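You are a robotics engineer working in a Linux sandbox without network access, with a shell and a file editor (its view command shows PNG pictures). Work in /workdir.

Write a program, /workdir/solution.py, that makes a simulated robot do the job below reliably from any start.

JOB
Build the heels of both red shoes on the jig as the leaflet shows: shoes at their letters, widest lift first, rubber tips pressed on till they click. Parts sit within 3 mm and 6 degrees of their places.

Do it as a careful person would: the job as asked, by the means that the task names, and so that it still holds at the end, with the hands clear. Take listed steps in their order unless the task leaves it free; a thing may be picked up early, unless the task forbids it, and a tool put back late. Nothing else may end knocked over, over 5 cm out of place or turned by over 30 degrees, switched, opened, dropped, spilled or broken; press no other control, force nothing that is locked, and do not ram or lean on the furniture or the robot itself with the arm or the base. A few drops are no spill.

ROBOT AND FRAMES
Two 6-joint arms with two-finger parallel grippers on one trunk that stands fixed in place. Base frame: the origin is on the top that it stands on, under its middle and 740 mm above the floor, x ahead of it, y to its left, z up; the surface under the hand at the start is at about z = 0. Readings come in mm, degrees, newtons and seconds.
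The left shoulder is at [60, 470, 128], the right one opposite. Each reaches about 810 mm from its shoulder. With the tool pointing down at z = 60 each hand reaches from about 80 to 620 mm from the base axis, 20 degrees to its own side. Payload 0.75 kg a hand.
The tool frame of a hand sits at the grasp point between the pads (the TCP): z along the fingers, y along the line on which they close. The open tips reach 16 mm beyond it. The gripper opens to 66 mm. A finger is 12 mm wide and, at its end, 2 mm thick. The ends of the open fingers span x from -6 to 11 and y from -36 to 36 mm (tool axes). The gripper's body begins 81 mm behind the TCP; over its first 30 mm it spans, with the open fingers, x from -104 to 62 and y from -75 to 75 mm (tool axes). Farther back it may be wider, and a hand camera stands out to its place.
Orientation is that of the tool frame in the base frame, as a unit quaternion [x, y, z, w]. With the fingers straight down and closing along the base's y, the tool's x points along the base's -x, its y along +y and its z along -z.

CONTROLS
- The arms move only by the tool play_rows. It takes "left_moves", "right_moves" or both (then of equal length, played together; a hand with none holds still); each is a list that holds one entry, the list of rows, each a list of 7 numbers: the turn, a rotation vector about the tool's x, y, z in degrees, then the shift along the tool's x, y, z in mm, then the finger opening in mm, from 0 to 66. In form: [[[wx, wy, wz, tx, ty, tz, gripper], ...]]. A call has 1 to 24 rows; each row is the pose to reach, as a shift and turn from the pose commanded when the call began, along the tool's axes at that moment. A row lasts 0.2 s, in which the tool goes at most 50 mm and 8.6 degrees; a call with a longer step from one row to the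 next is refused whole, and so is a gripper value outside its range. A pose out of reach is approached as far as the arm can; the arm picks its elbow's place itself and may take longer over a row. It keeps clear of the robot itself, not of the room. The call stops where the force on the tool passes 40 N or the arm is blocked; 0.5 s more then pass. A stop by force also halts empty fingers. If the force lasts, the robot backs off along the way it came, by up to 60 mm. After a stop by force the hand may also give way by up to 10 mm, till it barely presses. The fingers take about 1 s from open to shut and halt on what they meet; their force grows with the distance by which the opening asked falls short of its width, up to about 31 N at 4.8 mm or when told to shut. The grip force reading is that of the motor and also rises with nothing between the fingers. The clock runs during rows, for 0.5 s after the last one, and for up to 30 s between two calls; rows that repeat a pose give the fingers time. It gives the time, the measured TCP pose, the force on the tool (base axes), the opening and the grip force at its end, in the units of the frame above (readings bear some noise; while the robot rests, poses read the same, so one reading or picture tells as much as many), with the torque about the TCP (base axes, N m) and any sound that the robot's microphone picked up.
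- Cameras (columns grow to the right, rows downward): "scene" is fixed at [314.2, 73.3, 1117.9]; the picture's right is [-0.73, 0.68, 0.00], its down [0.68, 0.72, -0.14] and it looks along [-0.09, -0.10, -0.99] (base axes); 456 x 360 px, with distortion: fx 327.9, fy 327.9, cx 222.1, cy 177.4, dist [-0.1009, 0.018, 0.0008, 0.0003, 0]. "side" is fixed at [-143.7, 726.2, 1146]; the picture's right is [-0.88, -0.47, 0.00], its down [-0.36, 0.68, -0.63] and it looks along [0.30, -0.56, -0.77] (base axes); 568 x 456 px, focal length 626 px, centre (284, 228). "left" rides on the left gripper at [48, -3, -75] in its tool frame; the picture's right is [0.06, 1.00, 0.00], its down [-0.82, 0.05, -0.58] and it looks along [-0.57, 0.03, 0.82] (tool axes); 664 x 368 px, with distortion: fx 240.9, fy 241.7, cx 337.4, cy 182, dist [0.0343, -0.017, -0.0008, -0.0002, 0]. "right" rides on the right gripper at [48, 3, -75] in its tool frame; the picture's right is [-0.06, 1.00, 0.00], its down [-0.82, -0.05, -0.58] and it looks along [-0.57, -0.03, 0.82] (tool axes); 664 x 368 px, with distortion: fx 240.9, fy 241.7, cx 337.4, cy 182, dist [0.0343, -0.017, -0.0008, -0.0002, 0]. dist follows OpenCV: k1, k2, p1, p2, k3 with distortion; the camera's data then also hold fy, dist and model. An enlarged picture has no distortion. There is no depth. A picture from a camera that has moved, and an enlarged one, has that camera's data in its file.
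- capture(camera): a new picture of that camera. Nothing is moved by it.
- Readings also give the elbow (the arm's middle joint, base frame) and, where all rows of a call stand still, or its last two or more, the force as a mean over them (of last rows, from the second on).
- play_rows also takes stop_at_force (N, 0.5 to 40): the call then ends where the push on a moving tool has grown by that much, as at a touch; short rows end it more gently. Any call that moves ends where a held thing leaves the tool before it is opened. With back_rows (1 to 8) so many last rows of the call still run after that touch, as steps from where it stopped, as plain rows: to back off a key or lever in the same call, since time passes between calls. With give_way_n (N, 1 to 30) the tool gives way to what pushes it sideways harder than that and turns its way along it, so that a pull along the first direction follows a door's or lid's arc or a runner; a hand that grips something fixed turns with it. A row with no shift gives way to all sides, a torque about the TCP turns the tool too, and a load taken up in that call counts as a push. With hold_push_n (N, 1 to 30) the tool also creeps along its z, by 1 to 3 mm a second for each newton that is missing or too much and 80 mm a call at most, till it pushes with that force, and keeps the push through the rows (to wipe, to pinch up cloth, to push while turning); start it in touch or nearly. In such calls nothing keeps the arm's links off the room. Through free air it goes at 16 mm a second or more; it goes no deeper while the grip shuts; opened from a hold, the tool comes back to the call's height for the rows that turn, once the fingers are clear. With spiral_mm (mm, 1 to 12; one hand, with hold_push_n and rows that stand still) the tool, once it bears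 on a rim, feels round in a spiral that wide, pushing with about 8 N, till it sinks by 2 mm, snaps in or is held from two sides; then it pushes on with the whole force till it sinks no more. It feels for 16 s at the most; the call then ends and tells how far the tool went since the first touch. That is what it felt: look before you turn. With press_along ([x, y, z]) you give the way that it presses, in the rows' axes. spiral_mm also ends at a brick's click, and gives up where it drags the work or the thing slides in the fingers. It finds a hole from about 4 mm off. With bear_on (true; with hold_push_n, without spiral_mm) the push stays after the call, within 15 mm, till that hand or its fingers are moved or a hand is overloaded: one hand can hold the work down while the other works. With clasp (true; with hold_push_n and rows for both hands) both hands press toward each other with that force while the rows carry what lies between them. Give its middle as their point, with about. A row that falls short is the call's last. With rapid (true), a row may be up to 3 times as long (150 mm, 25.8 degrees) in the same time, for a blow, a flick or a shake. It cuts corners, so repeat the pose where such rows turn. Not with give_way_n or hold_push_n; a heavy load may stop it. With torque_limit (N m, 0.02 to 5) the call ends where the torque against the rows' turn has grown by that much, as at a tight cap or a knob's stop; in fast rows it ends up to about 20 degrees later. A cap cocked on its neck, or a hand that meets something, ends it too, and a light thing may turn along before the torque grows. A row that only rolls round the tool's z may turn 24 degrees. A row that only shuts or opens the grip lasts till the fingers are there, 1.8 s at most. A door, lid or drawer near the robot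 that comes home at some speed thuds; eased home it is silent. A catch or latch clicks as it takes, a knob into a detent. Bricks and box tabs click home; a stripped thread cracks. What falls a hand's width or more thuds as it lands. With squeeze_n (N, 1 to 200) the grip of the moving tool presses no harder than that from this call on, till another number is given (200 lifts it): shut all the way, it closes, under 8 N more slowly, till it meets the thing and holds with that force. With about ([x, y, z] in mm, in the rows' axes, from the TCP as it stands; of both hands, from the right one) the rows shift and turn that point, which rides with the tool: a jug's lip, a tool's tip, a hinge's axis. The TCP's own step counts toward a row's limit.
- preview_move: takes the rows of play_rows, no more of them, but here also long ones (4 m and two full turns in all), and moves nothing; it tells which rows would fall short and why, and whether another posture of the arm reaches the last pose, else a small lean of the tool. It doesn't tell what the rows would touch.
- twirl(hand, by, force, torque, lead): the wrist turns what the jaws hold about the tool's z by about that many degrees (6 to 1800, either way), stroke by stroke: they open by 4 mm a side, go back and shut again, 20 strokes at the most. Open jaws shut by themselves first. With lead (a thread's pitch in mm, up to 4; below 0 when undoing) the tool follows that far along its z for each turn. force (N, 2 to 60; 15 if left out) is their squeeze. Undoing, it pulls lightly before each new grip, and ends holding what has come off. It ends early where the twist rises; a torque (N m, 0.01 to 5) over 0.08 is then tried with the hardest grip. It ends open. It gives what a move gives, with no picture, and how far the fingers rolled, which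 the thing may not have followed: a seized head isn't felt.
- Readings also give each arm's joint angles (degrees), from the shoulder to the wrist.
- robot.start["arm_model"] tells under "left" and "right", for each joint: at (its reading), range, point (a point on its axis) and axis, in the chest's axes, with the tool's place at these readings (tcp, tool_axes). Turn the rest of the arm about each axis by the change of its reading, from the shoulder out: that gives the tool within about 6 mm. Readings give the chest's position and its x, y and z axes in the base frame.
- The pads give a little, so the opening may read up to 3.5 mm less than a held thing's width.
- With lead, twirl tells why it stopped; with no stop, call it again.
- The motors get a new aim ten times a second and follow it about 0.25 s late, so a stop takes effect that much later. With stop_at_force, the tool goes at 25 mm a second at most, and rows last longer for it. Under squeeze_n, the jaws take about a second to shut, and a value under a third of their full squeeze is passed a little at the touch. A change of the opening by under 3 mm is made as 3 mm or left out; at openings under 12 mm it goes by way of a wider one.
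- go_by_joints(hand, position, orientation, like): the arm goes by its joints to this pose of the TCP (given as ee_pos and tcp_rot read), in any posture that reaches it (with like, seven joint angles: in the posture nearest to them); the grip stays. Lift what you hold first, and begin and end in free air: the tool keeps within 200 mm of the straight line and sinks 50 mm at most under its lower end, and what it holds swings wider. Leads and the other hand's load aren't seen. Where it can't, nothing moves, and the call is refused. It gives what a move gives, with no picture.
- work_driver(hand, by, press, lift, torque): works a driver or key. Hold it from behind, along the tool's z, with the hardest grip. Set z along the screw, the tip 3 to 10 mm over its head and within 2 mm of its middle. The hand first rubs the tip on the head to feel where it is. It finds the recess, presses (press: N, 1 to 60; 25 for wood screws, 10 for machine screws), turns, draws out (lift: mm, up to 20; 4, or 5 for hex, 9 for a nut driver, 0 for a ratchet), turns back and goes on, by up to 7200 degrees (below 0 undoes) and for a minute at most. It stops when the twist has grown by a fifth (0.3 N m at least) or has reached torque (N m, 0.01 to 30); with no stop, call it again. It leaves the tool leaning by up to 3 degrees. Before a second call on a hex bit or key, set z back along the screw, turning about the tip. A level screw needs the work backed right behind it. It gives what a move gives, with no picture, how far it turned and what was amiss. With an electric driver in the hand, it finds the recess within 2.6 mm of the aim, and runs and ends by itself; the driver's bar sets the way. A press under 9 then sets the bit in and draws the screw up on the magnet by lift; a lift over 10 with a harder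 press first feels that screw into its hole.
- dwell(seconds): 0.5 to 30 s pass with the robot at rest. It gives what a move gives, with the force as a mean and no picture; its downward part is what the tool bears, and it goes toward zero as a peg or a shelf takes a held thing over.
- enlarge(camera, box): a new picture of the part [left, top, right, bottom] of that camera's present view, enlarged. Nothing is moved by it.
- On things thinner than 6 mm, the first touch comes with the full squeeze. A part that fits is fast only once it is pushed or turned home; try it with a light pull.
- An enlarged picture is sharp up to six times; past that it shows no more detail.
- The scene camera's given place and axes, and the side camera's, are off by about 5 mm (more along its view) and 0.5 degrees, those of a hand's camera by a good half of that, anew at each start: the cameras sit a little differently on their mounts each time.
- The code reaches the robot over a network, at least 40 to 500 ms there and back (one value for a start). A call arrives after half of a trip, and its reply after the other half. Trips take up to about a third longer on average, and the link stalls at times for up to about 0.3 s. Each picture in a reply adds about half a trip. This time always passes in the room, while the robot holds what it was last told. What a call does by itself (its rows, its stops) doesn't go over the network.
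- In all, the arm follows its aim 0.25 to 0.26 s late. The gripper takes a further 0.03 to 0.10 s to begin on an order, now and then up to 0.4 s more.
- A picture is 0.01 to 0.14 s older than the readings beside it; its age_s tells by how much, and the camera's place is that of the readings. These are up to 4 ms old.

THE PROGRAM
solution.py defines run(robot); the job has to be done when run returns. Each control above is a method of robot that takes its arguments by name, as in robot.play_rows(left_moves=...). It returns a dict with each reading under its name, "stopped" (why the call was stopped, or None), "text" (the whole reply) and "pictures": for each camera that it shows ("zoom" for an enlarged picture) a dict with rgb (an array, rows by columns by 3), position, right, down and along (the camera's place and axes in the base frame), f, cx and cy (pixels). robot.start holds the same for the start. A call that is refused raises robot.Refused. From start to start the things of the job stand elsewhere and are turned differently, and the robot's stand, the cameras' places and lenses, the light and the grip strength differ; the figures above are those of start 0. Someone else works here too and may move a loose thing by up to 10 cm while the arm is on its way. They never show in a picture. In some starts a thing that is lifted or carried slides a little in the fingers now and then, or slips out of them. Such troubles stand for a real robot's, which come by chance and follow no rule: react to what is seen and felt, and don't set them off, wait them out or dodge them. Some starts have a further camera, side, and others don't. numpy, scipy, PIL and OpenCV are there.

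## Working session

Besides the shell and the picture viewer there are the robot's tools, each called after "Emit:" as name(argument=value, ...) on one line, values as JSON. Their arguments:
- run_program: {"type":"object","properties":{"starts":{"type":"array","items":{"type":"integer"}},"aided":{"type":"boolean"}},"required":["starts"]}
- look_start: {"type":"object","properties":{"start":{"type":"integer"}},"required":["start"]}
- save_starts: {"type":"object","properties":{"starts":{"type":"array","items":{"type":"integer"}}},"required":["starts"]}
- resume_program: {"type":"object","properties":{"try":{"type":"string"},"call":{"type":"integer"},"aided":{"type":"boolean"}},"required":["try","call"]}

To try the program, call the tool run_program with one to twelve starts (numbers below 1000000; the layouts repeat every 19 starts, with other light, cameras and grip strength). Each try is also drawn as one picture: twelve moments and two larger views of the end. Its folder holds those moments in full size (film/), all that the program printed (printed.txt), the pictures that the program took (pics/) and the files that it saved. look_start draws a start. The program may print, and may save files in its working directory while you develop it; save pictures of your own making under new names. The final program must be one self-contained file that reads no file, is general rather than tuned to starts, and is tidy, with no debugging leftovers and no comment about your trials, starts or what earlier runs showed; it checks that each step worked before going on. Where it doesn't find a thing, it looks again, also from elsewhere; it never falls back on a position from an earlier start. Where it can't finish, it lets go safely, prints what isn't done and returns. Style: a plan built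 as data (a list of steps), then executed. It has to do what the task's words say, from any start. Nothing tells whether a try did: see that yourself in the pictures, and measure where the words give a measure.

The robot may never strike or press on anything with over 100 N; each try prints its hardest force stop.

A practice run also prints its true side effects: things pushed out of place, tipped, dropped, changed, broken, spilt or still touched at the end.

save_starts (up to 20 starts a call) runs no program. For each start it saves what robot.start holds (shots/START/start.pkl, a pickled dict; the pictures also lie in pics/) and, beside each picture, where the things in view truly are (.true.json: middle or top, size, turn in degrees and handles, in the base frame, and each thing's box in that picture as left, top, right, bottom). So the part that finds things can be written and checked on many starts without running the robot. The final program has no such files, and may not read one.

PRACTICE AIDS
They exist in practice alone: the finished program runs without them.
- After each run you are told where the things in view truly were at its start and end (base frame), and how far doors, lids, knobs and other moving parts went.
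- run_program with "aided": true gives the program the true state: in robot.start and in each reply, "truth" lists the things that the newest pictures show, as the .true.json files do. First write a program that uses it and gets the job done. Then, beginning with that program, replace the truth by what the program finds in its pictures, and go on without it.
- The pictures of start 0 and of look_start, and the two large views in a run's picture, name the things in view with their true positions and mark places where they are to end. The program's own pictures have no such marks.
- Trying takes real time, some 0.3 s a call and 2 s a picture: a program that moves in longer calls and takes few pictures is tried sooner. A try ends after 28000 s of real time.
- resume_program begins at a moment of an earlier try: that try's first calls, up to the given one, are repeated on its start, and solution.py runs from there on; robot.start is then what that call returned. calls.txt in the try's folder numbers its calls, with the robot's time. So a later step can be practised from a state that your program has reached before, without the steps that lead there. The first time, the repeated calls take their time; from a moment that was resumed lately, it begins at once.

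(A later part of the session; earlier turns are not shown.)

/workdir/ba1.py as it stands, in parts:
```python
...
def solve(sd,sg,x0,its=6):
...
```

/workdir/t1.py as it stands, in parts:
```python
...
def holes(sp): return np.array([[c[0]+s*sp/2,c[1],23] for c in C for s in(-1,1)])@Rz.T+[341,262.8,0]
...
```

```bash
cd /workdir
mkdir -p src; cat > src/a_geometry.py <<'E'
"""Builds the heels of both red shoes on the heeling jig.

Each hand works on the shoe and the parts of its own side. The hand cameras fit outline models of
the things to every picture, and one Kalman filter turns these fits into the poses of the things and
the errors of the arms. The job itself is the list PLAN at the end of the file.

Lengths are in mm, angles in degrees. A pose is a 4 x 4 matrix; a twist is a turn and a shift.
"""
from collections import namedtuple
from functools import cached_property

import cv2
import numpy as np
from numpy.linalg import inv, norm
from scipy.spatial import ConvexHull
from scipy.spatial.transform import Rotation

DEG = np.pi / 180
SIDES = {"left": 1, "right": -1}


class Setback(Exception):
    """A step did not work out."""


# ---------------------------------------------------------------- geometry

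def compose(rotation, shift):
    result = np.eye(4)
    result[:3, :3], result[:3, 3] = rotation, shift
    return result


def pose(x=0.0, y=0.0, z=0.0, yaw=0.0, pitch=0.0, roll=0.0):
    return compose(Rotation.from_euler("ZYX", [yaw, pitch, roll], degrees=True).as_matrix(), [x, y, z])


def hand_pose(x, y, z, lean=0.0, yaw=0.0):
    """The tool pointing down, its fingers leaning ahead by lean."""
    return pose(x, y, z, yaw, 180 - lean)


def raised(frame, height):
    return pose(z=height) @ frame


def heading(frame):
    return np.arctan2(frame[1, 0], frame[0, 0]) / DEG


def levelled(frame):
    return pose(*frame[:3, 3], yaw=heading(frame))


def tilt(frame):
    return np.arccos(np.clip(frame[2, 2], -1, 1)) / DEG


def turn_of(frame):
    return Rotation.from_matrix(frame[:3, :3]).as_rotvec(degrees=True)


def turned(frames, vectors):
    return vectors @ np.swapaxes(frames[..., :3, :3], -1, -2)


def placed(frames, points):
    return turned(frames, points) + frames[..., None, :3, 3]


def unit(vectors):
    return vectors / (norm(vectors, axis=-1, keepdims=True) + 1e-12)


def skew(vectors):
    return np.cross(np.eye(3), vectors[..., None, :])


def screw_terms(turns):
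    """The rotation for these turns, and the matrix that takes a twist's shift to the pose's."""
    cross = skew(turns * DEG)
    square = cross @ cross
    angle = np.maximum(norm(turns, axis=-1) * DEG, 1e-4)[..., None, None]
    sine, versine = np.sin(angle) / angle, (1 - np.cos(angle)) / angle ** 2
    return (np.eye(3) + sine * cross + versine * square,
            np.eye(3) + versine * cross + (1 - sine) / angle ** 2 * square)


def exp(twists):
    rotation, sweep = screw_terms(twists[..., :3])
    result = np.zeros(twists.shape[:-1] + (4, 4))
    result[..., :3, :3], result[..., :3, 3:], result[..., 3, 3] = rotation, sweep @ twists[..., 3:, None], 1
    return result


def log(frame):
    turn = turn_of(frame)
    return np.r_[turn, np.linalg.solve(screw_terms(turn)[1], frame[:3, 3])]


def adjoint(frame):
    """Takes twists from the frame's axes to those of its parent."""
    result = np.zeros((6, 6))
    result[:3, :3] = result[3:, 3:] = frame[:3, :3]
    result[3:, :3] = DEG * skew(frame[:3, 3]) @ frame[:3, :3]
    return result


def between(start, end, pace, turn_pace=6.0):
    """Poses on the straight way from start to end, setting off and arriving gently."""
    turn, shift = turn_of(inv(start) @ end), end[:3, 3] - start[:3, 3]
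    steps = int(np.ceil(max(norm(shift) / pace, norm(turn) / turn_pace))) + 2
    speeds = np.minimum(np.minimum(np.arange(steps), np.arange(steps)[::-1]) * 0.35 + 0.35, 1)
    return [compose(start[:3, :3] @ Rotation.from_rotvec(turn * part, degrees=True).as_matrix(),
                    start[:3, 3] + shift * part) for part in np.cumsum(speeds) / speeds.sum()]


E
cat > src/b_shapes.py <<'E'
# ---------------------------------------------------------------- what the things look like

UP = np.array([0.0, 0.0, 1.0])

# Colours as log(red / green), log(green / blue) and brightness.
COLOURS = {"steel": (0.01, 0.0, 95), "wood": (0.10, 0.23, 210), "tan": (0.19, 0.30, 190),
           "red": (1.35, -0.05, 130), "brown": (0.38, 0.25, 110), "cream": (0.06, 0.14, 215),
           "orange": (0.50, 0.62, 175), "grey": (0.04, 0.01, 150), "black": (-0.05, -0.02, 42)}

# Half outlines of the parts' top faces (x, then y), from the middle between the two holes.
PARTS = {
    "brown lift": ([-28.5, -26.7, -22.8, -17.5, -8.8, 2.4, 25.3], [7.8, 13.6, 18.2, 21.85, 24.85, 26.45, 25.75]),
    "cream lift": ([-27.0, -25.0, -21.55, -16.7, -8.35, 2.2, 24.0], [7.4, 12.6, 17.0, 20.4, 23.2, 24.7, 24.1]),
    "orange lift": ([-25.4, -23.6, -20.4, -15.6, -7.9, 2.1, 22.5], [6.8, 11.5, 15.7, 18.9, 21.5, 22.95, 22.35]),
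    "grey lift": ([-23.9, -22.3, -19.2, -14.7, -7.4, 2.0, 21.2], [6.3, 10.7, 14.6, 17.6, 20.0, 21.3, 20.7]),
    "rubber tip": ([-22.4, -20.9, -18.0, -13.7, -6.9, 1.85, 19.9], [5.8, 10.1, 13.6, 16.4, 18.6, 19.9, 19.35]),
}
TIP = "rubber tip"
LAYER = 7.0
PIN_X, PIN_HEIGHT = 10.0, 32.5

# The left sole, from the heel seat between the pins: x, its two borders in y, and its height.
SOLE = np.array([
    [-29.8, 8.9, -9.0, 0], [-27.6, 14.8, -14.9, 0], [-24.0, 19.4, -19.5, 0], [-18.8, 23.0, -23.1, 0],
    [-11.8, 25.5, -25.6, 0], [-3.8, 27.3, -27.5, 0], [4.2, 27.9, -28.1, 0], [14.2, 27.6, -27.7, 0],
    [24.2, 27.0, -27.7, 0], [34.2, 25.7, -28.3, 0.4], [44.2, 24.6, -29.3, 2.8], [54.2, 23.6, -30.3, 6.7],
    [64.2, 23.1, -30.7, 11.8], [74.2, 24.5, -31.7, 17.2], [84.2, 28.1, -34.3, 22.7], [94.2, 32.1, -36.5, 27.6],
    [104.2, 35.7, -38.1, 31.4], [114.2, 39.4, -39.8, 33.6], [124.2, 41.6, -40.2, 34], [134.2, 41.8, -38.9, 34],
    [146.2, 41.2, -37.0, 34], [158.2, 40.1, -34.4, 34], [170.2, 37.9, -30.7, 34], [182.2, 35.1, -26.9, 34],
    [190.2, 32.4, -22.9, 34], [197.2, 24.2, -15.0, 34]])
SOLE_THICKNESS = 3.4
LAST_UNDERSIDE = ([-30, -15, 45, 110, 150, 197], [-55, -80, -80, -15, 0, 10])
SEAT_ON_JIG, SEAT_ON_BOARD = (-84.0, 52.0, 112.0), (-83.0, -87.4, 96.0)

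# Borders of the letters as (up, right) in letter heights, with the paint on their left.
LETTERS = {
    "left": [[(0, 0), (0, 0.73), (0.15, 0.73), (0.15, 0.185), (1, 0.185), (1, 0), (0, 0)]],
    "right": [[(0.76, 0.85), (0.9, 0.78), (1, 0.55), (1, 0), (0, 0), (0, 0.19), (0.39, 0.19), (0.39, 0.43),
               (0, 0.67), (0, 0.89), (0.42, 0.63)],
              [(0.53, 0.5), (0.53, 0.19), (0.86, 0.19), (0.86, 0.5)]],
}


def outline(x, left, right, z):
    """A closed outline, counter-clockwise from above, from the two borders of a face."""
    x, left, right, z = np.broadcast_arrays(x, left, right, z)
    return np.r_[np.c_[x, right, z], np.c_[x, left, z][::-1]].astype(float)


def circle(x, y, z, radius, corners=12):
    angles = (np.arange(corners) + 0.5) * 2 * np.pi / corners
    return np.c_[x + radius * np.cos(angles), y + radius * np.sin(angles), np.full(corners, z)]


class Shape:
    """Samples of a thing's edges and colours, and the convex solids with which it hides others.

    An edge shows where just one of the two faces that meet in it is turned to the camera.
    """

    def __init__(self, spacing):
        self.spacing = spacing
        self.samples, self.solids, self.patches = [], [], []

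    def edge(self, start, end, face, other_face, painted=False, spacing=None):
        length = norm(end - start)
        count = max(1, round(length / (spacing or self.spacing)))
        for part in (np.arange(count) + 0.5) / count:
            self.samples.append(np.r_[start + (end - start) * part, unit(end - start), face, other_face,
                                      painted, length / count])

    def prism(self, top, bottom, rims=True, corners=False, solid=True):
        ahead = np.roll(top, -1, axis=0) - top
        walls = unit(np.cross(ahead, top - bottom))
        for i in range(len(top)):
            j = (i + 1) % len(top)
            if rims:
                lid = unit(np.cross([ahead[i, 0], 0, ahead[i, 2]], [0, ahead[i, 0], 0]) + 1e-6 * UP)
                self.edge(top[i], top[j], lid, walls[i])
                self.edge(bottom[i], bottom[j], -lid, walls[i])
            if corners:
                self.edge(top[i], bottom[i], walls[i - 1], walls[i])
        if solid:
            self.solid(np.r_[top, bottom])

    def paint(self, border, spacing):
        """The border of a dark mark on a level face; the mark lies on its left."""
        for start, end in zip(border, border[1:]):
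            self.edge(start, end, UP, -UP, True, spacing)

    def letter(self, side, x, y, z, height):
        for border in LETTERS[side]:
            self.paint(np.array([(x + up * height, y - right * height, z) for up, right in border]), height / 5)

    def solid(self, points):
        self.solids.append(np.unique(ConvexHull(points).equations.round(3), axis=0))

    def patch(self, colour, points, facing=UP, weight=1.0):
        """Points that have this colour, or with a negative weight points that lack it."""
        self.patches.append((colour, points, np.broadcast_to(facing, points.shape), weight / len(points)))

    def finished(self):
        table = np.array(self.samples)
        self.points, self.along, self.face, self.other_face = np.split(table[:, :12], 4, axis=1)
        self.painted, self.length = table[:, 12] > 0, table[:, 13]
        return self


def plate_shape(half_x, half_y, top, colour):
    shape = Shape(spacing=9)
    rim = outline([-half_x, half_x], half_y, -half_y, top)
    shape.prism(rim, rim * [1, 1, 0])
    ring = circle(0, 0, 0, 1, 24)
    ring *= [half_x, half_y, 0] / abs(ring).max(axis=1, keepdims=True)
    shape.patch(colour, np.r_[ring * 0.9, ring[::3] * 0.5] + top * UP)
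    shape.patch(colour, ring * 1.12, weight=-0.6)
    return shape


def jig_shape():
    shape = plate_shape(120, 100, 9, "steel")
    for sign in SIDES.values():
        x, y = SEAT_ON_JIG[0] + PIN_X, sign * SEAT_ON_JIG[1]
        shape.prism(circle(x, y, 31.7, 10.9), circle(x, y, 9, 10.9), corners=True)
        shape.prism(circle(x, y, 51, 3.8), circle(x, y, 32, 3.8), rims=False, corners=True)
        rest = outline([68.5, 101.8], sign * 54.2 + 28.2, sign * 54.2 - 28.2, 116)
        shape.prism(rest, rest - 107 * UP, rims=False, corners=True)
    shape.letter("left", -15.3, 62.6, 9, 31.6)
    shape.letter("left", -114.2, 58.9, 9, 20.6)
    shape.letter("right", -15.3, -40.1, 9, 31.6)
    shape.letter("right", -113.6, -43.9, 9, 20.6)
    return shape.finished()


def board_shape(side):
    shape = plate_shape(125, 135, 8, "wood")
    middle = SIDES[side] * SEAT_ON_BOARD[1]
    post = outline([66, 105], middle + 29, middle - 29, 102)
    shape.solid(np.r_[post, post - 94 * UP])
    return shape.finished()


def shoe_shape(side):
    shape = Shape(spacing=5)
    x, left, right, z = SOLE.T
    if side == "right":
        left, right = -right, -left
    sole = outline(x, left, right, z)
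    shape.prism(sole, sole - SOLE_THICKNESS * UP, solid=False)
    for pin in (-PIN_X, PIN_X):
        shape.prism(circle(pin, 0, PIN_HEIGHT - 3, 2.55), circle(pin, 0, 3, 2.55), rims=False, corners=True)
    shape.letter(side, 133.3, {"left": 10.7, "right": 7.5}[side], 34, 25.2)
    under = np.c_[sole[:, :2], np.interp(sole[:, 0], *LAST_UNDERSIDE)]
    for start, end in ((-30, 35), (34, 65), (64, 115), (114, 198)):
        piece = (sole[:, 0] > start) & (sole[:, 0] < end)
        shape.solid(np.r_[sole[piece], under[piece]])
    shape.patch("tan", outline(x, left - 8, right + 8, z)[3::2])
    wall = sole[::2] - 14 * UP
    shape.patch("red", wall, facing=unit(wall * [0, 1, 0]), weight=0.6)
    return shape.finished()


def part_shape(name):
    shape = Shape(spacing=4)
    x, y = np.array(PARTS[name])
    top = outline(x, y, -y, LAYER)
    shape.prism(top, top * [1.04, 1.04, 0])
    if name != TIP:
        for hole in (-PIN_X, PIN_X):
            rim = circle(hole, 0, LAYER, 2.95, 10)
            shape.paint(np.r_[rim, rim[:1]], 2)
    colour = "black" if name == TIP else name.split()[0]
    shape.patch(colour, top * [0.75, 0.75, 1])
    shape.patch(colour, top * [1.35, 1.35, 0.5], weight=-0.5)
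    return shape.finished()


def finger_lines(sign, opening):
    """The line along a finger that borders it in its camera's picture: outer side, tip, inner side."""
    line = np.array([[12.25, 11.56, -5], [8.2, 0.98, 17], [8.2, 0, 16.7], [-1.9, -0.1, 16.7], [-17.06, 4.1, -25]])
    return (line + [0, opening / 2, 0]) * [1, sign, 1]


def finger_shape(opening):
    shape = Shape(spacing=2.5)
    for sign in (1, -1):
        line = finger_lines(sign, opening)
        for i in (0, 2, 3):
            shape.edge(line[i], line[i + 1], -UP, UP)
    return shape.finished()


E
cat > src/c_belief.py <<'E'
# ---------------------------------------------------------------- what is known, and how well

def spread(tip, yaw, across, height):
    """Standard deviations of a pose's six errors."""
    return np.array([tip, tip, yaw, across, across, height], float)


class Belief:
    """One Gaussian over the errors of all poses and joint offsets, six numbers for each."""

    def __init__(self):
        self.blocks, self.cov = [], np.zeros((0, 0))

    def add(self, block, deviations):
        block.belief, block.at = self, slice(len(self.cov), len(self.cov) + 6)
        self.blocks.append(block)
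        self.cov = np.pad(self.cov, (0, 6))
        self.loosen(block, deviations)
        return block

    def loosen(self, block, deviations, keep=1.0):
        self.cov[block.at] *= keep
        self.cov[:, block.at] *= keep
        self.cov[block.at, block.at] += np.diag(np.square(deviations))

    def absorb(self, relation, measured, information, pull):
        """Takes in a fitted pose; relation() gives that pose as believed, with its Jacobian."""
        before = [block.value for block in self.blocks]
        change = np.zeros(len(self.cov))
        for _ in range(6):
            believed, jacobian = relation()
            miss = log(believed @ inv(measured)) - jacobian @ change
            if np.any(change) and norm(miss + jacobian @ change - expected) < 0.02:
                break
            cross = self.cov @ jacobian.T
            gain = cross @ inv(np.eye(6) + information @ jacobian @ cross)
            change = gain @ (pull - information @ miss)
            expected = miss + jacobian @ change
            for block, value in zip(self.blocks, before):
                block.value = block.moved(value, change[block.at])
        self.cov -= gain @ information @ cross.T
        self.cov = (self.cov + self.cov.T) / 2


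class Offsets:
    """By how much an arm's joints stand off their readings."""

    def __init__(self):
        self.value = np.zeros(6)

    @staticmethod
    def moved(value, change):
        return value + change


class Frame:
    """An uncertain pose, given in its parent's frame, or in the room's if it has none."""

    def __init__(self, value, parent=None):
        self.value, self.parent = value, parent

    @staticmethod
    def moved(value, change):
        return value @ exp(change)

    def state(self):
        """The pose in the room, and the Jacobian of its twist over the belief's errors."""
        base, jacobian = self.parent.state() if self.parent else (np.eye(4), np.zeros((6, len(self.belief.cov))))
        own = base @ self.value
        jacobian[:, self.at] += adjoint(own)
        return own, jacobian

    @property
    def pose(self):
        return self.parent.pose @ self.value if self.parent else self.value

    def seen_from(self, other):
        (own, jacobian), (base, base_jacobian) = self.state(), other.state()
        return inv(base) @ own, adjoint(inv(base)) @ (jacobian - base_jacobian)

    def hand_to(self, parent):
        """Lets the frame ride on another parent from now on."""
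        own, jacobian = self.seen_from(parent) if parent else self.state()
        mix = np.eye(len(self.belief.cov))
        mix[self.at] = adjoint(inv(own)) @ jacobian
        self.belief.cov = mix @ self.belief.cov @ mix.T
        self.value, self.parent = own, parent


class Thing(Frame):
    def __init__(self, name, shape, parent=None):
        super().__init__(np.eye(4), parent)
        self.name, self.shape = name, shape
        self.found = self.covered = False

    def suppose(self, value, deviations, parent=None):
        """Forgets where the thing was and starts from a guess."""
        self.value, self.parent = value, parent
        self.belief.loosen(self, deviations, keep=0)


E
cat > src/d_vision.py <<'E'
# ---------------------------------------------------------------- seeing

Fit = namedtuple("Fit", "pose information pull support count surprise colour")


def sample(image, places):
    places = places.astype(np.float32)
    return cv2.remap(image, places[..., 0], places[..., 1], cv2.INTER_LINEAR, borderMode=cv2.BORDER_REPLICATE)


class Picture:
    """A hand camera's picture, with the part that the fingers hide masked out."""

    BINS = 8

    def __init__(self, data, camera, fingers, opening):
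        self.camera = camera
        self.rgb = cv2.GaussianBlur(data["rgb"].astype(np.float32), (0, 0), 0.7)
        self.focal = np.array([data["f"], data.get("fy", data["f"])])
        self.centre = np.array([data["cx"], data["cy"]]) - 0.5
        self.distortion = data.get("dist", np.zeros(5))
        self.height, self.width = self.rgb.shape[:2]
        self.whole = np.pad(np.ones((self.height - 8, self.width - 8), np.uint8), 4)
        self.free = self.whole.copy()
        to_camera = inv(camera.pose) @ fingers.pose
        for sign, border in ((-1, -2000), (1, 2000)):
            outer, *tip, inner = self.project(placed(to_camera, finger_lines(sign, opening)))
            shoulder = tip[0] + (outer - tip[0]) * 0.8
            foot = tip[-1] + (inner - tip[-1]) * 4
            corners = np.int32([(border, shoulder[1] - 40), shoulder, *tip, foot, (border, foot[1])])
            cv2.fillPoly(self.free, [corners], 0)
        self.free = cv2.erode(self.free, np.ones((9, 9), np.uint8))
        self.likeness = {}

    def project(self, points):
        """Pixels of points given in the camera's axes."""
        depth = np.maximum(points[..., 2], 1e-3)
        x, y = points[..., 0] / depth, points[..., 1] / depth
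        k1, k2, p1, p2, k3 = self.distortion
        r2 = np.minimum(x * x + y * y, 3.0)
        gain = 1 + r2 * (k1 + r2 * (k2 + r2 * k3))
        return np.stack([x * gain + 2 * p1 * x * y + p2 * (r2 + 2 * x * x),
                         y * gain + 2 * p2 * x * y + p1 * (r2 + 2 * y * y)], axis=-1) * self.focal + self.centre

    def cells(self, pixels):
        """Rows and columns of pixels; those outside fall on the masked border."""
        return (np.clip(pixels[..., 1] + 0.5, 0, self.height - 1).astype(int),
                np.clip(pixels[..., 0] + 0.5, 0, self.width - 1).astype(int))

    @cached_property
    def gradient(self):
        """The gradient of the channel that changes most, relative to the brightness."""
        level = self.rgb.mean(axis=2, keepdims=True) + 40
        dx, dy = (cv2.Sobel(self.rgb, -1, *order, scale=1 / 8) / level for order in ((1, 0), (0, 1)))
        channel = (dx * dx + dy * dy).argmax(axis=2)[..., None]
        return tuple(np.take_along_axis(part, channel, 2)[..., 0] for part in (dx, dy))

    @cached_property
    def faint(self):
        """The weakest gradient that stands out from the grain."""
        return max(0.012, 2.2 * np.median(np.hypot(*self.gradient)[self.free > 0]))

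    @cached_property
    def edge_distance(self):
        """For each direction, how far each pixel is from an edge that runs that way."""
        dx, dy = self.gradient
        scale = 100 / self.faint
        edges = cv2.Canny(*(np.int16(np.clip(part * scale, -9000, 9000)) for part in (dx, dy)), 110, 220, L2gradient=True)
        direction = np.arctan2(dy, dx) / np.pi * self.BINS
        return np.array([cv2.distanceTransform(
            np.uint8(~((edges > 0) & (abs((direction - k + self.BINS / 2) % self.BINS - self.BINS / 2) < 0.9))),
            cv2.DIST_L2, 3) for k in range(self.BINS)])

    def colour(self, name):
        """How much each pixel is like the named colour, from 0 to 1."""
        if name not in self.likeness:
            logs = np.log(cv2.GaussianBlur(self.rgb, (0, 0), 1.2) + 8)
            warm, yellow, level = COLOURS[name]
            leeway = 0.075 + 0.17 * np.hypot(warm, yellow)
            miss = (((logs[..., 0] - logs[..., 1] - warm) ** 2 + (logs[..., 1] - logs[..., 2] - yellow) ** 2) / leeway ** 2
                    + ((logs.max(axis=2) - np.log(level + 8)) / 0.5) ** 2)
            self.likeness[name] = 1 / (1 + (miss / 3.5) ** 2)
        return self.likeness[name]

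    def edges(self, shape, frames, chosen=slice(None)):
        """The shape's edge samples: places before the camera, pixels, normals and whether they face it."""
        points, along = placed(frames, shape.points[chosen]), turned(frames, shape.along[chosen])
        eye = -np.einsum("...ji,...j->...i", frames[..., :3, :3], frames[..., :3, 3])
        sight = eye[..., None, :] - shape.points[chosen]
        one, other = ((sight * faces[chosen]).sum(axis=-1) for faces in (shape.face, shape.other_face))
        facing = np.where(shape.painted[chosen], one > 0.2 * norm(sight, axis=-1), one * other < 0)
        run = along[..., :2] * points[..., 2:] - points[..., :2] * along[..., 2:]
        return points, self.project(points), unit(run[..., ::-1] * [-1, 1]), facing & (points[..., 2] > 20)

    def nearest_edges(self, pixels, normals, painted, reach):
        """How far along each normal the best edge lies, and how strong it is."""
        steps = np.arange(-np.ceil(reach) - 1, np.ceil(reach) + 1.1, 0.5)
        line = pixels[:, None] + steps[:, None] * normals[:, None]
        aside = (normals[:, ::-1] * [1, -1])[:, None]
        profile = sum(sample(self.rgb, line + k * aside) for k in (-1, 0, 1)) / 3
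        slope = profile[:, 2:] - profile[:, :-2]
        strength = np.where(painted[:, None], np.maximum(slope.mean(axis=2), 0), np.sqrt((slope ** 2).mean(axis=2)))
        before, here, after = strength[:, :-2], strength[:, 1:-1], strength[:, 2:]
        contrast = here / (profile[:, 2:-2].mean(axis=2) + 40) * ((here >= before) & (here > after))
        best = (np.sqrt(contrast) * np.exp(-0.5 * (steps[2:-2] / (0.7 * reach)) ** 2)).argmax(axis=1)
        before, here, after, contrast = (part[np.arange(len(best)), best] for part in (before, here, after, contrast))
        return steps[2:-2][best] + np.clip(0.25 * (before - after) / (before + after - 2 * here - 1e-9), -.3, .3), contrast

    def leverage(self, points, normals):
        """How the edges move along their normals with a twist in the camera's axes."""
        slope = np.c_[normals, -(normals * points[:, :2]).sum(axis=1) / points[:, 2]] * self.focal[0] / points[:, 2:]
        return np.c_[np.cross(points, slope) * DEG, slope]

    def colour_score(self, shape, frames):
        total = 0
        for name, points, facing, weight in shape.patches:
            seen = placed(frames, points)
            cells = self.cells(self.project(seen))
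            shown = self.free[cells] * ((turned(frames, facing) * seen).sum(axis=-1) < 0)
            total = total + weight * ((self.colour(name)[cells] - 0.4) * shown).sum(axis=-1)
        return total

    def score(self, shape, frames, slack):
        """How well the shape matches at each of these poses, give or take slack pixels."""
        chosen = slice(None, None, 1 + len(shape.points) // (130 if slack > 3 else 260))
        _, pixels, normals, facing = self.edges(shape, frames, chosen)
        cells = self.cells(pixels)
        direction = np.rint(np.arctan2(normals[..., 1], normals[..., 0]) / np.pi * self.BINS).astype(int) % self.BINS
        match = np.maximum(1 - self.edge_distance[(direction, *cells)] / (2 * slack), 0)
        edges = ((match - 0.25) * facing * self.free[cells]).sum(axis=-1) / (facing.sum(axis=-1) + 1)
        return edges + 0.6 * self.colour_score(shape, frames)


def hidden(points, eye, solids):
    """Which points lie in or behind one of these convex solids, seen from the eye."""
    result = np.zeros(len(points), bool)
    for planes in solids:
        outside = points @ planes[:, :3].T + planes[:, 3]
        gap = outside.max(axis=1, keepdims=True)
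        margin = np.clip(gap - 1, -1.5, 1.5)
        start, end = eye @ planes[:, :3].T + planes[:, 3] - margin, outside - margin
        crossing = start / (start - end + 1e-9)
        enter = np.where(start > end, crossing, 0).max(axis=1)
        leave = np.where(start < end, crossing, 1).min(axis=1)
        result |= (enter < leave) | (gap[:, 0] < -1.5)
    return result


class Sighting:
    """The attempt to see one thing in one picture."""

    def __init__(self, picture, thing, others, mask=None):
        self.picture, self.thing, self.shape = picture, thing, thing.shape
        self.mask = picture.free if mask is None else mask
        self.blockers = [(inv(other.pose) @ picture.camera.pose, other.shape.solids)
                         for other in others if other is not thing and other.found]
        self.expected, jacobian = self.relation()
        self.cov = jacobian @ thing.belief.cov @ jacobian.T + 1e-6 * np.eye(6)

    def relation(self):
        return self.thing.seen_from(self.picture.camera)

    def visible(self, frame):
        points, pixels, _, facing = self.picture.edges(self.shape, frame)
        shown = np.flatnonzero(facing & (self.mask[self.picture.cells(pixels)] > 0))
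        for to_other, solids in [(inv(frame), self.shape.solids)] + self.blockers:
            shown = shown[~hidden(placed(to_other, points[shown]), to_other[:3, 3], solids)]
        return shown

    def doubt(self, shown):
        """By how many pixels these edges may lie off their expected places, and their leverage."""
        points, _, normals, _ = self.picture.edges(self.shape, self.expected, shown)
        leverage = self.picture.leverage(points, normals)
        return np.sqrt(np.percentile((leverage @ self.cov * leverage).sum(axis=1), 85)), leverage

    def search(self, random, doubt, leverage):
        """The best matching pose among those that the belief allows, by a narrowing random search."""
        stiffness, prior = leverage.T @ leverage / len(leverage), inv(self.cov)
        slack = np.clip(doubt / 3, 2, 12)
        twists = random.multivariate_normal(np.zeros(6), 1.5 * self.cov, int(np.clip(60 * doubt ** 1.3, 400, 6000)))
        for _ in range(4 + int(2 * np.log2(slack))):
            scores = (self.picture.score(self.shape, exp(twists) @ self.expected, slack)
                      - 0.004 * (twists @ prior * twists).sum(axis=1))
            best = twists[np.argsort(-scores)[:30]]
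            step = inv(prior + stiffness * (2.5 / slack) ** 2)
            twists = np.r_[best, np.repeat(best, 12, axis=0) + random.multivariate_normal(np.zeros(6), step, 360)]
            slack = max(1.5, slack * 0.72)
        return exp(best[0]) @ self.expected

    def fit(self, frame, reach):
        """Draws the shape's edges onto those of the picture, from this pose on."""
        picture, prior = self.picture, inv(self.cov)
        for round_ in range(7):
            if round_ in (0, 3):
                shown = self.visible(frame)
            if len(shown) < 6:
                return None
            points, pixels, normals, _ = picture.edges(self.shape, frame, shown)
            scale = picture.focal[0] / points[:, 2]
            offsets, contrast = picture.nearest_edges(pixels, normals, self.shape.painted[shown], reach)
            variance = 0.3 ** 2 + (0.15 * scale) ** 2 + (0.6 * picture.faint / (contrast + 1e-6)) ** 2
            share = np.minimum(self.shape.length[shown] * scale / 10, 1) * (contrast > 0.7 * picture.faint)
            leverage, step = picture.leverage(points, normals), np.zeros(6)
            strayed = log(frame @ inv(self.expected))
            for _ in range(3):
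                left = offsets - leverage @ step
                weights = share / variance / (1 + left ** 2 / (2 * variance + (reach - 1.5) ** 2 / 4))
                information = leverage.T @ (leverage * weights[:, None])
                step = np.linalg.solve(information + prior, leverage.T @ (weights * offsets) - prior @ strayed)
            frame, reach = exp(step) @ frame, max(1.5, reach * 0.7)
        left, strayed = offsets - leverage @ step, strayed + step
        agree = (abs(left) < 0.7 + 0.25 * scale) & (contrast > picture.faint)
        return Fit(frame, information, leverage.T @ (weights * left), agree.mean(), len(shown),
                   strayed @ prior @ strayed, picture.colour_score(self.shape, frame))

    def attempt(self, random, wanted):
        """The thing's fit, or None if too little of it is in view to judge."""
        shown = self.visible(self.expected)
        if len(shown) < 12:
            return None
        doubt, leverage = self.doubt(shown)
        if doubt > 2.5 and not wanted and len(shown) < 45:
            return None
        fit = self.fit(self.expected, np.clip(2.5 * doubt, 2, 6)) if doubt < 4 else None
        if doubt > 1.5 and not (fit and fit.support > 0.8):
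            other = self.fit(self.search(random, doubt, leverage), 3)
            fit = max(filter(None, (fit, other)), key=merit, default=None)
        return fit

    def accept(self, fit):
        noise = np.diag(np.square(spread(0.04, 0.04, 0.1, 0.1)))
        damping = inv(np.eye(6) + fit.information @ noise)
        self.thing.belief.absorb(self.relation, fit.pose, damping @ fit.information, damping @ fit.pull)
        self.thing.found = True


def merit(fit):
    return fit.support * fit.count / (fit.count + 10) + 0.3 * fit.colour - 0.003 * fit.surprise


def credible(fit):
    return fit is not None and fit.support > 0.5 + 2 / fit.count and fit.surprise < 45


E
cat > src/e_arm.py <<'E'
# ---------------------------------------------------------------- the arms

JOINTS = [0, 1, 3, 4, 5, 6]
OPEN = 66.0
BIAS = np.array([2.0, 2.0, 2.0, 3.0, 3.0, 3.0])
FLEX = np.array([0.15, 0.25, 0.3, 0.25, 0.3, 0.25])
# Each joint comes up to a precise pose from this side, so that its friction is the same every time.
RUN_UP = np.array([0.8, -2.2, -1.5, 1.0, 1.3, 1.5])


class Arm:
    """One arm: its readings, the pose last commanded, and the frames that truly ride on it."""

    def __init__(self, robot, side, belief):
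        self.robot, self.side, self.belief = robot, side, belief
        start, model = robot.start, robot.start["arm_model"][side]
        chest = compose(np.transpose(start["chest axes"]), start["chest position"])
        axes, points = unit(np.array(model["axis"])[JOINTS]), np.array(model["point"])[JOINTS]
        self.screws = np.c_[axes, DEG * np.cross(points, axes)] @ adjoint(chest).T
        self.home = chest @ compose(Rotation.from_matrix(np.transpose(model["tool_axes"])).as_matrix(), model["tcp"])
        self.home_angles = np.array(model["at"])[JOINTS]
        self.limits = np.array(model["range"])[JOINTS].T + [[2], [-2]]
        self.limits[0, 2] += 5
        self.stand = belief.add(Frame(np.eye(4)), spread(0.15, 0.1, 2, 2))
        self.bias, self.flex = belief.add(Offsets(), BIAS), belief.add(Offsets(), FLEX)
        self.angles = self.home_angles
        self.note(start)
        self.lens = inv(self.reading) @ self.camera_reading(start["pictures"][side])
        self.camera = belief.add(Frame(self.lens, self), spread(0.4, 0.4, 2.5, 2.5))
        self.fingers = belief.add(Thing(f"{side} fingers", finger_shape(OPEN), self), spread(0.3, 0.3, 0.6, 0.6))
        self.aim, self.lag, self.grip, self.load = self.reading, np.zeros(6), OPEN, None

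    def forward(self, angles):
        """The tool's pose at these joint angles, and its Jacobian."""
        frame, columns = np.eye(4), []
        for screw, link in zip(self.screws, exp(self.screws * (angles - self.home_angles)[:, None])):
            columns.append(adjoint(frame) @ screw)
            frame = frame @ link
        return frame @ self.home, np.transpose(columns)

    def inverse(self, goal, angles):
        """The joint angles that come closest to the goal, the tool's place counting before its lean."""
        for _ in range(40):
            frame, jacobian = self.forward(angles)
            jacobian, miss = adjoint(inv(frame)) @ jacobian, log(inv(frame) @ goal)
            step = np.linalg.solve(jacobian.T @ jacobian + 0.02 * np.eye(6), jacobian.T @ miss)
            free = (angles + step > self.limits[0]) & (angles + step < self.limits[1])
            if not free.all():
                step[~free] = (np.clip(angles + step, *self.limits) - angles)[~free]
                step[free] = np.linalg.lstsq(jacobian[:, free], miss - jacobian[:, ~free] @ step[~free], rcond=None)[0]
            angles = np.clip(angles + step / max(1, abs(step).max() / 15), *self.limits)
            if abs(step).max() < 0.003:
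                break
        return angles

    def state(self):
        stand, jacobian = self.stand.state()
        frame, columns = self.forward(self.angles + self.bias.value + self.flex.value)
        jacobian[:, self.bias.at] = jacobian[:, self.flex.at] = adjoint(stand) @ columns
        return stand @ frame @ self.remainder, jacobian

    @property
    def pose(self):
        return self.state()[0]

    @staticmethod
    def camera_reading(data):
        axes = np.transpose([data["right"], data["down"], data["along"]])
        return compose(Rotation.from_matrix(axes).as_matrix(), data["position"])

    def set_reading(self, reading):
        angles = self.inverse(reading, self.angles)
        keep = np.exp(-0.5 * (norm(angles - self.angles) / 35) ** 2)
        self.flex.value = self.flex.value * keep
        self.belief.loosen(self.flex, FLEX * np.sqrt(1.003 - keep ** 2), keep)
        self.reading, self.angles = reading, angles
        self.remainder = inv(self.forward(angles)[0]) @ reading

    def note(self, reply):
        read = {key.removeprefix(self.side + "_"): value for key, value in reply.items()}
        self.set_reading(compose(Rotation.from_quat(read["tcp_rot"]).as_matrix(), read["ee_pos"]))
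        self.width, self.force, self.reply = read["width"], np.array(read["contact_force"]), reply

    def photograph(self):
        data = self.robot.capture(camera=self.side)["pictures"][self.side]
        self.set_reading(self.camera_reading(data) @ inv(self.lens))
        return Picture(data, self.camera, self.fingers, self.width)

    def angles_for(self, goal):
        """The joint readings at which the tool truly stands at the goal."""
        offsets = self.bias.value + self.flex.value
        return self.inverse(inv(self.stand.pose) @ goal, self.angles + offsets) - offsets

    def aim_at(self, angles):
        return self.forward(np.clip(angles + self.lag, *self.limits))[0]

    def play(self, aims, grip=None, **options):
        """Commands these poses in turn; tells whether the arm went through them unstopped."""
        self.grip = self.grip if grip is None else float(np.clip(grip, 0, OPEN))
        for first in range(0, len(aims), 24):
            steps = [inv(self.aim) @ aim for aim in aims[first:first + 24]]
            rows = [[*turn_of(step).tolist(), *step[:3, 3].tolist(), self.grip] for step in steps]
            self.note(self.robot.play_rows(**{f"{self.side}_moves": [rows]}, **options))
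            if self.reply["stopped"]:
                self.aim = self.aim_at(self.angles)
                return False
            self.aim = self.aim @ steps[-1]
        return True

    def route(self, aims, pace):
        return [step for start, end in zip([self.aim] + aims, aims) for step in between(start, end, pace)]

    def move(self, *goals, pace=36.0, **options):
        """Takes the tool through these true poses on straight ways."""
        return self.play(self.route([self.aim_at(self.angles_for(goal)) for goal in goals], pace), **options)

    def approach(self, goal, via=(), pace=36.0):
        """Brings the tool to the goal from above, with its joints' friction taken up."""
        angles = self.angles_for(goal)
        aims = self.route([self.aim_at(self.angles_for(way)) for way in via] + [self.aim_at(angles + RUN_UP)], pace)
        return self.play(aims + [self.aim_at(angles + RUN_UP * part) for part in (1, 0.7, 0.45, 0.25, 0.1, 0, 0)])

    def learn_lag(self):
        """Notes how far the joints trail their command, for the moves to come."""
        self.lag = np.clip(self.inverse(self.aim, self.angles) - self.angles, -12, 12)

    def shift(self, offset, pace=5.0, **options):
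        """Moves the command by an offset in the room's axes."""
        start = self.angles_for(self.pose)
        change = self.angles_for(pose(*offset) @ self.pose) - start
        end = self.forward(np.clip(self.inverse(self.aim, self.angles) + change, *self.limits))[0]
        return self.play(between(self.aim, end, pace), **options)

    def set_grip(self, opening, rows=1):
        self.play([self.aim] * rows, grip=opening)


E
cat > mk.py <<'E'
import glob,sys
s=''.join(open(f).read() for f in sorted(glob.glob('/workdir/src/*.py'))).rstrip('\n')+'\n'
open('/workdir/main.py','w').write(s)
if len(sys.argv)>1 and sys.argv[1]=='final': open('/workdir/solution.py','w').write(s)
elif len(sys.argv)>1: open('/workdir/solution.py','w').write(s+'\n\n'+open('/workdir/dbg.py').read()+'\n'+' '.join(sys.argv[2:])+'\n')
E
python mk.py; python -c "
from main import *
for s in (jig_shape(),board_shape('left'),shoe_shape('left'),part_shape('brown lift'),finger_shape(66)): print(len(s.points),[len(x) for x in s.solids])
t=np.array([10,20,30,1,2,3.]); print(log(exp(t)), skew(np.array([1.,2,3])))
print(hand_pose(0,0,0,10).round(2))"
```

```text
546 [6, 14, 14, 6, 14, 14, 6]
232 [6, 6]
350 [14, 14, 36, 12, 16, 35]
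122 [16]
64 []
[10. 20. 30.  1.  2.  3.] [[ 0. -3.  2.]
 [ 3.  0. -1.]
 [-2.  1.  0.]]
[[-0.98  0.    0.17  0.  ]
 [ 0.    1.    0.    0.  ]
 [-0.17  0.   -0.98  0.  ]
 [ 0.    0.    0.    1.  ]]
```

```bash
cd /workdir; cat > src/f_job.py <<'E'
# ---------------------------------------------------------------- the job

TRAVEL_HEIGHT = 200.0
PART_GRASP = hand_pose(10.0, 0, 17.8)
PRESS_POINT = hand_pose(6.0, 0, LAYER + 17)


def shoe_grasp(side):
    return hand_pose(58.0, -3.6 * SIDES[side], 2.0, lean=12)


def offset(frame, goal):
    """How far a pose is from its goal: across, in height, and in degrees."""
    shift = goal[:3, 3] - frame[:3, 3]
    return norm(shift[:2]), shift[2], norm(turn_of(inv(frame) @ goal))


class Job:
    def __init__(self, robot):
        self.belief, self.random = Belief(), np.random.default_rng(1)
        self.arms = {side: Arm(robot, side, self.belief) for side in SIDES}
        self.things = []
        self.jig = self.new_thing("jig", jig_shape())
        self.boards = {side: self.new_thing(f"{side} board", board_shape(side)) for side in SIDES}
        self.shoes = {side: self.new_thing(f"{side} shoe", shoe_shape(side)) for side in SIDES}
        self.parts = {(side, name): self.new_thing(f"{side} {name}", part_shape(name))
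                      for side in SIDES for name in PARTS}

    def new_thing(self, name, shape):
        self.things.append(self.belief.add(Thing(name, shape), np.ones(6)))
        return self.things[-1]

    # ------------------------------------------------------------ looking

    def look(self, arm, *wanted):
        """Takes a picture and updates all that shows in it; gives the things that were seen."""
        self.picture = picture = arm.photograph()
        if arm.width > OPEN - 1 and not arm.load:
            self.see(Sighting(picture, arm.fingers, [], picture.whole), True)
        return [thing for thing in self.things if (thing in wanted or thing.found and not thing.covered)
                and self.see(Sighting(picture, thing, self.things), thing in wanted)]

    def see(self, sighting, wanted):
        fit = sighting.attempt(self.random, wanted)
        if credible(fit):
            sighting.accept(fit)
        return credible(fit)

    def hunt(self, side, part):
        """Searches the last picture for a part that may lie anywhere on this side of the table."""
        picture, shape = self.picture, part.shape
        to_camera = inv(picture.camera.pose)
        part.found = False
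        spots = np.mgrid[120:560:6, -80:560:6, 12:13].reshape(3, -1).T * [1, SIDES[side], 1]
        for other in self.parts.values():
            if other.found and other.pose[2, 3] < 40:
                spots = spots[norm(spots[:, :2] - other.pose[:2, 3], axis=1) > 25]
        frames = np.tile(np.eye(4), (len(spots), 1, 1))
        frames[:, :3, 3] = spots
        likely = picture.colour_score(shape, to_camera @ frames)
        frames = frames[np.argsort(-likely)[:min(900, np.count_nonzero(likely > 0.03))]]
        if not len(frames):
            return False
        frames = np.concatenate([frames @ pose(yaw=yaw) for yaw in range(0, 360, 24)])
        frames = frames[np.argsort(-picture.score(shape, to_camera @ frames, 3.5))]
        trials = []
        while len(frames) and len(trials) < 6:
            seed = frames[0]
            frames = frames[(norm(frames[:, :3, 3] - seed[:3, 3], axis=1) > 14) | (frames[:, :3, 0] @ seed[:3, 0] < 0.6)]
            part.suppose(seed, spread(1.5, 10, 4, 6))
            trials.append((Sighting(picture, part, self.things).attempt(self.random, True), seed))
        trials = [trial for trial in trials if credible(trial[0]) and trial[0].count > 30 and trial[0].colour > 0]
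        if trials:
            fit, seed = max(trials, key=lambda trial: merit(trial[0]))
            part.suppose(seed, spread(1.5, 10, 4, 6))
            Sighting(picture, part, self.things).accept(fit)
        return part.found

    def travel(self, arm, goal, precise=False, pace=36.0):
        """Goes to the goal, by way of the travel height if it is not close by."""
        here, via = arm.pose, []
        if offset(here, goal)[0] > 30:
            via = [raised(end, TRAVEL_HEIGHT - end[2, 3]) for end in (here, goal) if end[2, 3] < TRAVEL_HEIGHT - 40]
        done = arm.approach(goal, via, pace) if precise else arm.move(*via, goal, pace=pace)
        if not done:
            raise Setback(f"the {arm.side} arm was stopped on its way: {arm.reply['stopped']}")
        if precise:
            arm.learn_lag()

    def park(self, side):
        self.travel(self.arms[side], hand_pose(290, 330 * SIDES[side], 240))

    # ------------------------------------------------------------ finding the things

    def survey(self, side):
        arm, sign, board, shoe = self.arms[side], SIDES[side], self.boards[side], self.shoes[side]
        for x, y in ((255, 50), (270, 110), (240, 0), (290, 70)):
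            self.travel(arm, hand_pose(x, sign * y, 225, lean=5))
            if not self.jig.found:
                self.jig.suppose(pose(330, 20), np.array([0.1, 0.1, 4, 25, 55, 0.5]))
            if self.jig in self.look(arm, self.jig):
                break
        else:
            raise Setback("the jig was not found")
        for x, y in ((280, 230), (280, 320), (320, 270), (240, 270)):
            self.travel(arm, hand_pose(x, sign * y, 235))
            if not board.found:
                board.suppose(self.jig.pose @ pose(20, sign * 290), np.array([0.1, 0.1, 7, 25, 45, 0.5]))
            if board in self.look(arm, board):
                break
        else:
            raise Setback(f"the {side} board was not found")
        self.travel(arm, levelled(board.pose) @ hand_pose(-45, sign * 50, 200))
        self.look(arm, board)
        for name in PARTS:
            self.hunt(side, self.parts[side, name])
        x, y, z = SEAT_ON_BOARD
        self.travel(arm, levelled(board.pose) @ hand_pose(x + 30, sign * y, 215))
        shoe.suppose(board.pose @ pose(x, sign * y, z), spread(3, 5, 12, 4))
        self.look(arm, shoe)

    # ------------------------------------------------------------ handling

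    def line_up(self, arm, goal, wanted, across=0.8, turn=1.5, pace=36.0):
        """Brings the tool to goal(), looking and correcting till it is there."""
        for attempt in range(6):
            self.travel(arm, goal(), precise=True, pace=pace)
            seen = self.look(arm, *wanted)
            for thing in wanted:
                if thing not in seen:
                    raise Setback(f"the {thing.name} is not where it was")
            miss = offset(arm.pose, goal())
            if miss[0] < across + 0.1 * attempt and abs(miss[1]) < 4 and miss[2] < turn + 0.2 * attempt:
                return
        raise Setback(f"the {arm.side} hand does not come to its place")

    def lower(self, arm, goal, extra=0.0):
        """Lowers the lined-up tool to the goal; gives by how much it stays above it."""
        trail = arm.angles_for(goal) + arm.lag
        arm.play(between(arm.aim, raised(arm.forward(trail)[0], -extra), 5) + [raised(arm.forward(trail)[0], -extra)])
        return arm.pose[2, 3] - goal[2, 3]

    def pick(self, arm, thing, grasp, clearance, level):
        def goal():
            return (levelled(thing.pose) if level else thing.pose) @ grasp @ inv(arm.fingers.value)

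        arm.grip = OPEN
        self.travel(arm, raised(goal(), clearance + 35), precise=True)
        self.belief.loosen(thing, spread(0.3, 1, 1, 0.3))
        if thing not in self.look(arm, thing):
            raise Setback(f"the {thing.name} is not where it was")
        self.line_up(arm, lambda: raised(goal(), clearance), [thing], across=1.5, turn=2.5)
        self.lower(arm, goal())
        self.look(arm, thing)
        arm.set_grip(0)
        if arm.width < 30:
            raise Setback(f"the {arm.side} fingers missed the {thing.name}")
        thing.hand_to(arm)
        arm.load = thing
        self.belief.loosen(thing, spread(2, 2, 1.5, 1))

    def release(self, arm, parent):
        thing, arm.load = arm.load, None
        thing.hand_to(parent)
        arm.set_grip(OPEN)
        self.belief.loosen(thing, spread(1.5, 1.5, 1, 2))

    def mount_shoe(self, side):
        arm, shoe = self.arms[side], self.shoes[side]
        x, y, z = SEAT_ON_JIG
        place = pose(x, SIDES[side] * y, z)
        self.pick(arm, shoe, shoe_grasp(side), 32, False)
        arm.shift((0, 0, 85), pace=12)
        self.belief.loosen(arm.flex, FLEX)
        self.belief.loosen(shoe, spread(3, 1, 1, 1))
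        self.look(arm, shoe)

        def goal(height):
            return raised(self.jig.pose @ place, height) @ inv(shoe.value)

        self.travel(arm, goal(55), precise=True, pace=20)
        self.belief.loosen(shoe, spread(1, 0.5, 0.5, 0.5))
        self.look(arm, shoe)
        self.line_up(arm, lambda: goal(31), [shoe], pace=20)
        short = self.lower(arm, goal(0), extra=12)
        self.belief.loosen(shoe, spread(2, 1, 1, 1))
        self.look(arm, shoe)
        self.release(arm, self.jig)
        arm.shift((0, 0, 70), pace=15)
        self.look(arm, shoe)

    def add_part(self, side, name):
        arm, shoe, part = self.arms[side], self.shoes[side], self.parts[side, name]
        layer = list(PARTS).index(name)
        self.pick(arm, part, PART_GRASP, 15, True)
        arm.shift((0, 0, 45), pace=15)
        if part not in self.look(arm, part):
            raise Setback(f"the {part.name} is not in the fingers")

        def goal(height):
            return shoe.pose @ pose(z=height) @ inv(part.value)

        self.travel(arm, goal(PIN_HEIGHT + 14), precise=True)
        self.belief.loosen(part, spread(0.5, 0.5, 0.5, 0.2))
        self.look(arm, shoe, part)
        self.line_up(arm, lambda: goal(PIN_HEIGHT + 5), [part])
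        short = self.lower(arm, goal(layer * LAYER), extra=6)
        self.look(arm, shoe, part)
        self.release(arm, shoe)
        self.belief.loosen(shoe, spread(0.3, 0.5, 0.3, 0.2))
        for below in list(PARTS)[:layer]:
            self.parts[side, below].covered = True
        arm.shift((0, 0, 50 - layer * LAYER + 20), pace=15)
        self.look(arm, shoe, part)

    def press_tip(self, side):
        arm, shoe, tip = self.arms[side], self.shoes[side], self.parts[side, TIP]
        arm.set_grip(0)

        def goal():
            return shoe.pose @ pose(z=tip.value[2, 3]) @ PRESS_POINT @ inv(arm.fingers.value)

        self.line_up(arm, lambda: raised(goal(), 8), [])
        self.lower(arm, goal(), extra=6)
        arm.play([arm.aim] * 20, hold_push_n=28)
        arm.move(raised(goal(), 50))
        arm.set_grip(OPEN)
        self.belief.loosen(tip, spread(1.5, 1.5, 1, 2))
        self.look(arm, shoe, tip)


Step = namedtuple("Step", "text action side name", defaults=[None])

PLAN = ([Step(f"clear the {side} hand", Job.park, side) for side in SIDES]
        + [Step(f"find the things on the {side}", Job.survey, side) for side in SIDES]
        + [Step(f"set the {side} shoe on the jig", Job.mount_shoe, side) for side in SIDES]
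        + [Step(f"put the {name} on the {side} shoe", Job.add_part, side, name) for name in PARTS for side in SIDES]
        + [Step(f"press the {side} tip home", Job.press_tip, side) for side in SIDES]
        + [Step(f"clear the {side} hand", Job.park, side) for side in SIDES])


def run(robot):
    job = Job(robot)
    for step in PLAN:
        for side, arm in job.arms.items():
            if side != step.side and abs(arm.pose[1, 3]) < 250:
                job.park(side)
        try:
            step.action(job, step.side, *filter(None, [step.name]))
        except Setback as setback:
            print("not done:", step.text, "-", setback)
            return
E
cat > dbg.py <<'E'
# ================= development appendix
import pickle as _pk, time as _time, traceback as _tb
np.set_printoptions(precision=1, suppress=True, linewidth=200)
_D = dict(log=[], n=-1, img=None, job=None, out=None, t0=_time.process_time(), draw=True, stop=None, dir='.')
def _say(*a):
    print(*a, file=_D['out'], flush=True)
def _p(T):
    return '%s ypr%s' % (T[:3, 3], Rotation.from_matrix(T[:3, :3]).as_euler('ZYX', degrees=True))
class _Rec:
    def __init__(s, r):
        s._r = r; s.start = r.start; s.Refused = r.Refused
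    def __getattr__(s, k):
        def f(**kw):
            r = getattr(s._r, k)(**kw); _D['log'].append((k, kw, r)); return r
        return f
def _flush():
    if _D['img'] is not None and _D['draw']: cv2.imwrite(_D['dir'] + '/v%03d.jpg' % _D['n'], _D['img'][:, :, ::-1], [1, 88])
    _D['img'] = None
def _wrap(cls, name):
    def deco(g):
        f = getattr(cls, name); setattr(cls, name, lambda *a, **k: g(f, *a, **k))
    return deco
@_wrap(Arm, 'photograph')
def _(f, s):
    _flush(); p = f(s); _D['n'] += 1; p.n = _D['n']
    raw = _D['log'][-1][2]['pictures'][s.side]['rgb']
    im = cv2.resize(raw, None, fx=2, fy=2, interpolation=cv2.INTER_CUBIC)
    for c in cv2.findContours(cv2.resize(p.free, None, fx=2, fy=2), cv2.RETR_LIST, cv2.CHAIN_APPROX_SIMPLE)[0]: cv2.polylines(im, [c], True, (90, 90, 255), 1)
    _D['img'] = im; _say('PIC', _D['n'], s.side, 'call', len(_D['log']), 'tool', _p(s.pose @ pose(pitch=180)), 'cpu %.0f' % (_time.process_time() - _D['t0'])); return p
def _draw(s, fit, ok):
    shown = s.visible(fit.pose)
    if not len(shown): return
    pts, px, nn, _ = s.picture.edges(s.shape, fit.pose, shown); off, con = s.picture.nearest_edges(px, nn, s.shape.painted[shown], 1.5)
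    good = (abs(off) < .7 + .25 * 241 / pts[:, 2]) & (con > s.picture.faint)
    if ok: _D.setdefault('res', []).append((s.thing.name, s.picture.n, fit.pose, shown, off, con))
    for u, g in zip(px, good): cv2.circle(_D['img'], tuple(np.int32((u * 2 + .5) * 16)), 18, ((0, 255, 255) if g else (255, 0, 255)) if ok else (255, 255, 0), -1, cv2.LINE_AA, 4)
@_wrap(Sighting, 'attempt')
def _(f, s, rnd, wanted):
    fit = f(s, rnd, wanted); s.wanted = wanted
    if fit is None:
        if wanted: _say('   ', s.thing.name, 'no fit')
    elif not credible(fit):
        _say('    -', s.thing.name, 'n%d sup%.2f sur%.0f col%.2f' % (fit.count, fit.support, fit.surprise, fit.colour))
        if s.thing.found or s.thing.name[-4:] in ('shoe', 'oard', 'jig'): _draw(s, fit, False)
    return fit
@_wrap(Sighting, 'accept')
def _(f, s, fit):
    old = s.thing.value; f(s, fit); _draw(s, fit, True); t = s.thing
    if getattr(s, 'wanted', True) and 'fingers' not in t.name or fit.surprise > 15 or fit.support < .7:
        v = t.value if not isinstance(t.parent, Arm) else pose(pitch=180) @ t.value
        _say('    +', t.name, 'n%d sup%.2f sur%.0f col%.2f' % (fit.count, fit.support, fit.surprise, fit.colour), 'in', getattr(t.parent, 'name', 'hand' if t.parent else 'room'), _p(v), 'sd', np.sqrt(np.diag(t.belief.cov)[t.at]))
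@_wrap(Arm, 'play')
def _(f, s, aims, grip=None, **o):
    r = f(s, aims, grip, **o); y = s.reply
    _say('  play', s.side, len(aims), o or '', 't%.0f' % y['clock'], _p(s.pose @ pose(pitch=180)), 'trail', s.reading[:3, 3] - s.aim[:3, 3], 'F', s.force, 'w', s.width, y['stopped'] or '', *[f'{k}={v}' for k, v in y.items() if 'sound' in k or 'hear' in k]); return r
def _tell(name):
    @_wrap(Job, name)
    def _(f, s, *a, **k):
        r = f(s, *a, **k); _say(' ==', name, r); return r
_tell('lower'); _tell('hunt')
@_wrap(Job, '__init__')
def _(f, s, r):
    f(s, r); _D['job'] = s
def _step(st):
    def g(*a):
        _say('STEP', st.text, 'call', len(_D['log'])); r = st.action(*a)
        if _D['stop'] and _D['stop'] in st.text: raise KeyboardInterrupt
        return r
    return st._replace(action=g)
PLAN = [_step(s) for s in PLAN]
_run = run
def run(robot):
    _D['out'] = open(_D['dir'] + '/trace.txt', 'w')
    try: _run(_Rec(robot))
    except KeyboardInterrupt: pass
    except Exception: _say(_tb.format_exc()); print(_tb.format_exc()[-600:])
    _flush()
    for a in _D['job'].arms.values(): _say(a.side, 'bias', a.bias.value, 'mount', log(inv(a.lens) @ a.camera.value), 'fingers', log(a.fingers.value), 'stand', log(a.stand.value), 'lag', a.lag)
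    if _D['dir'] == '.': _pk.dump(dict(start=robot.start, log=_D['log'], res=_D.get('res')), open('rec.pkl', 'wb'))
E
python mk.py dev "_D['stop']='things on the right'"; python -c "import solution"
```

```text
(no output)
```

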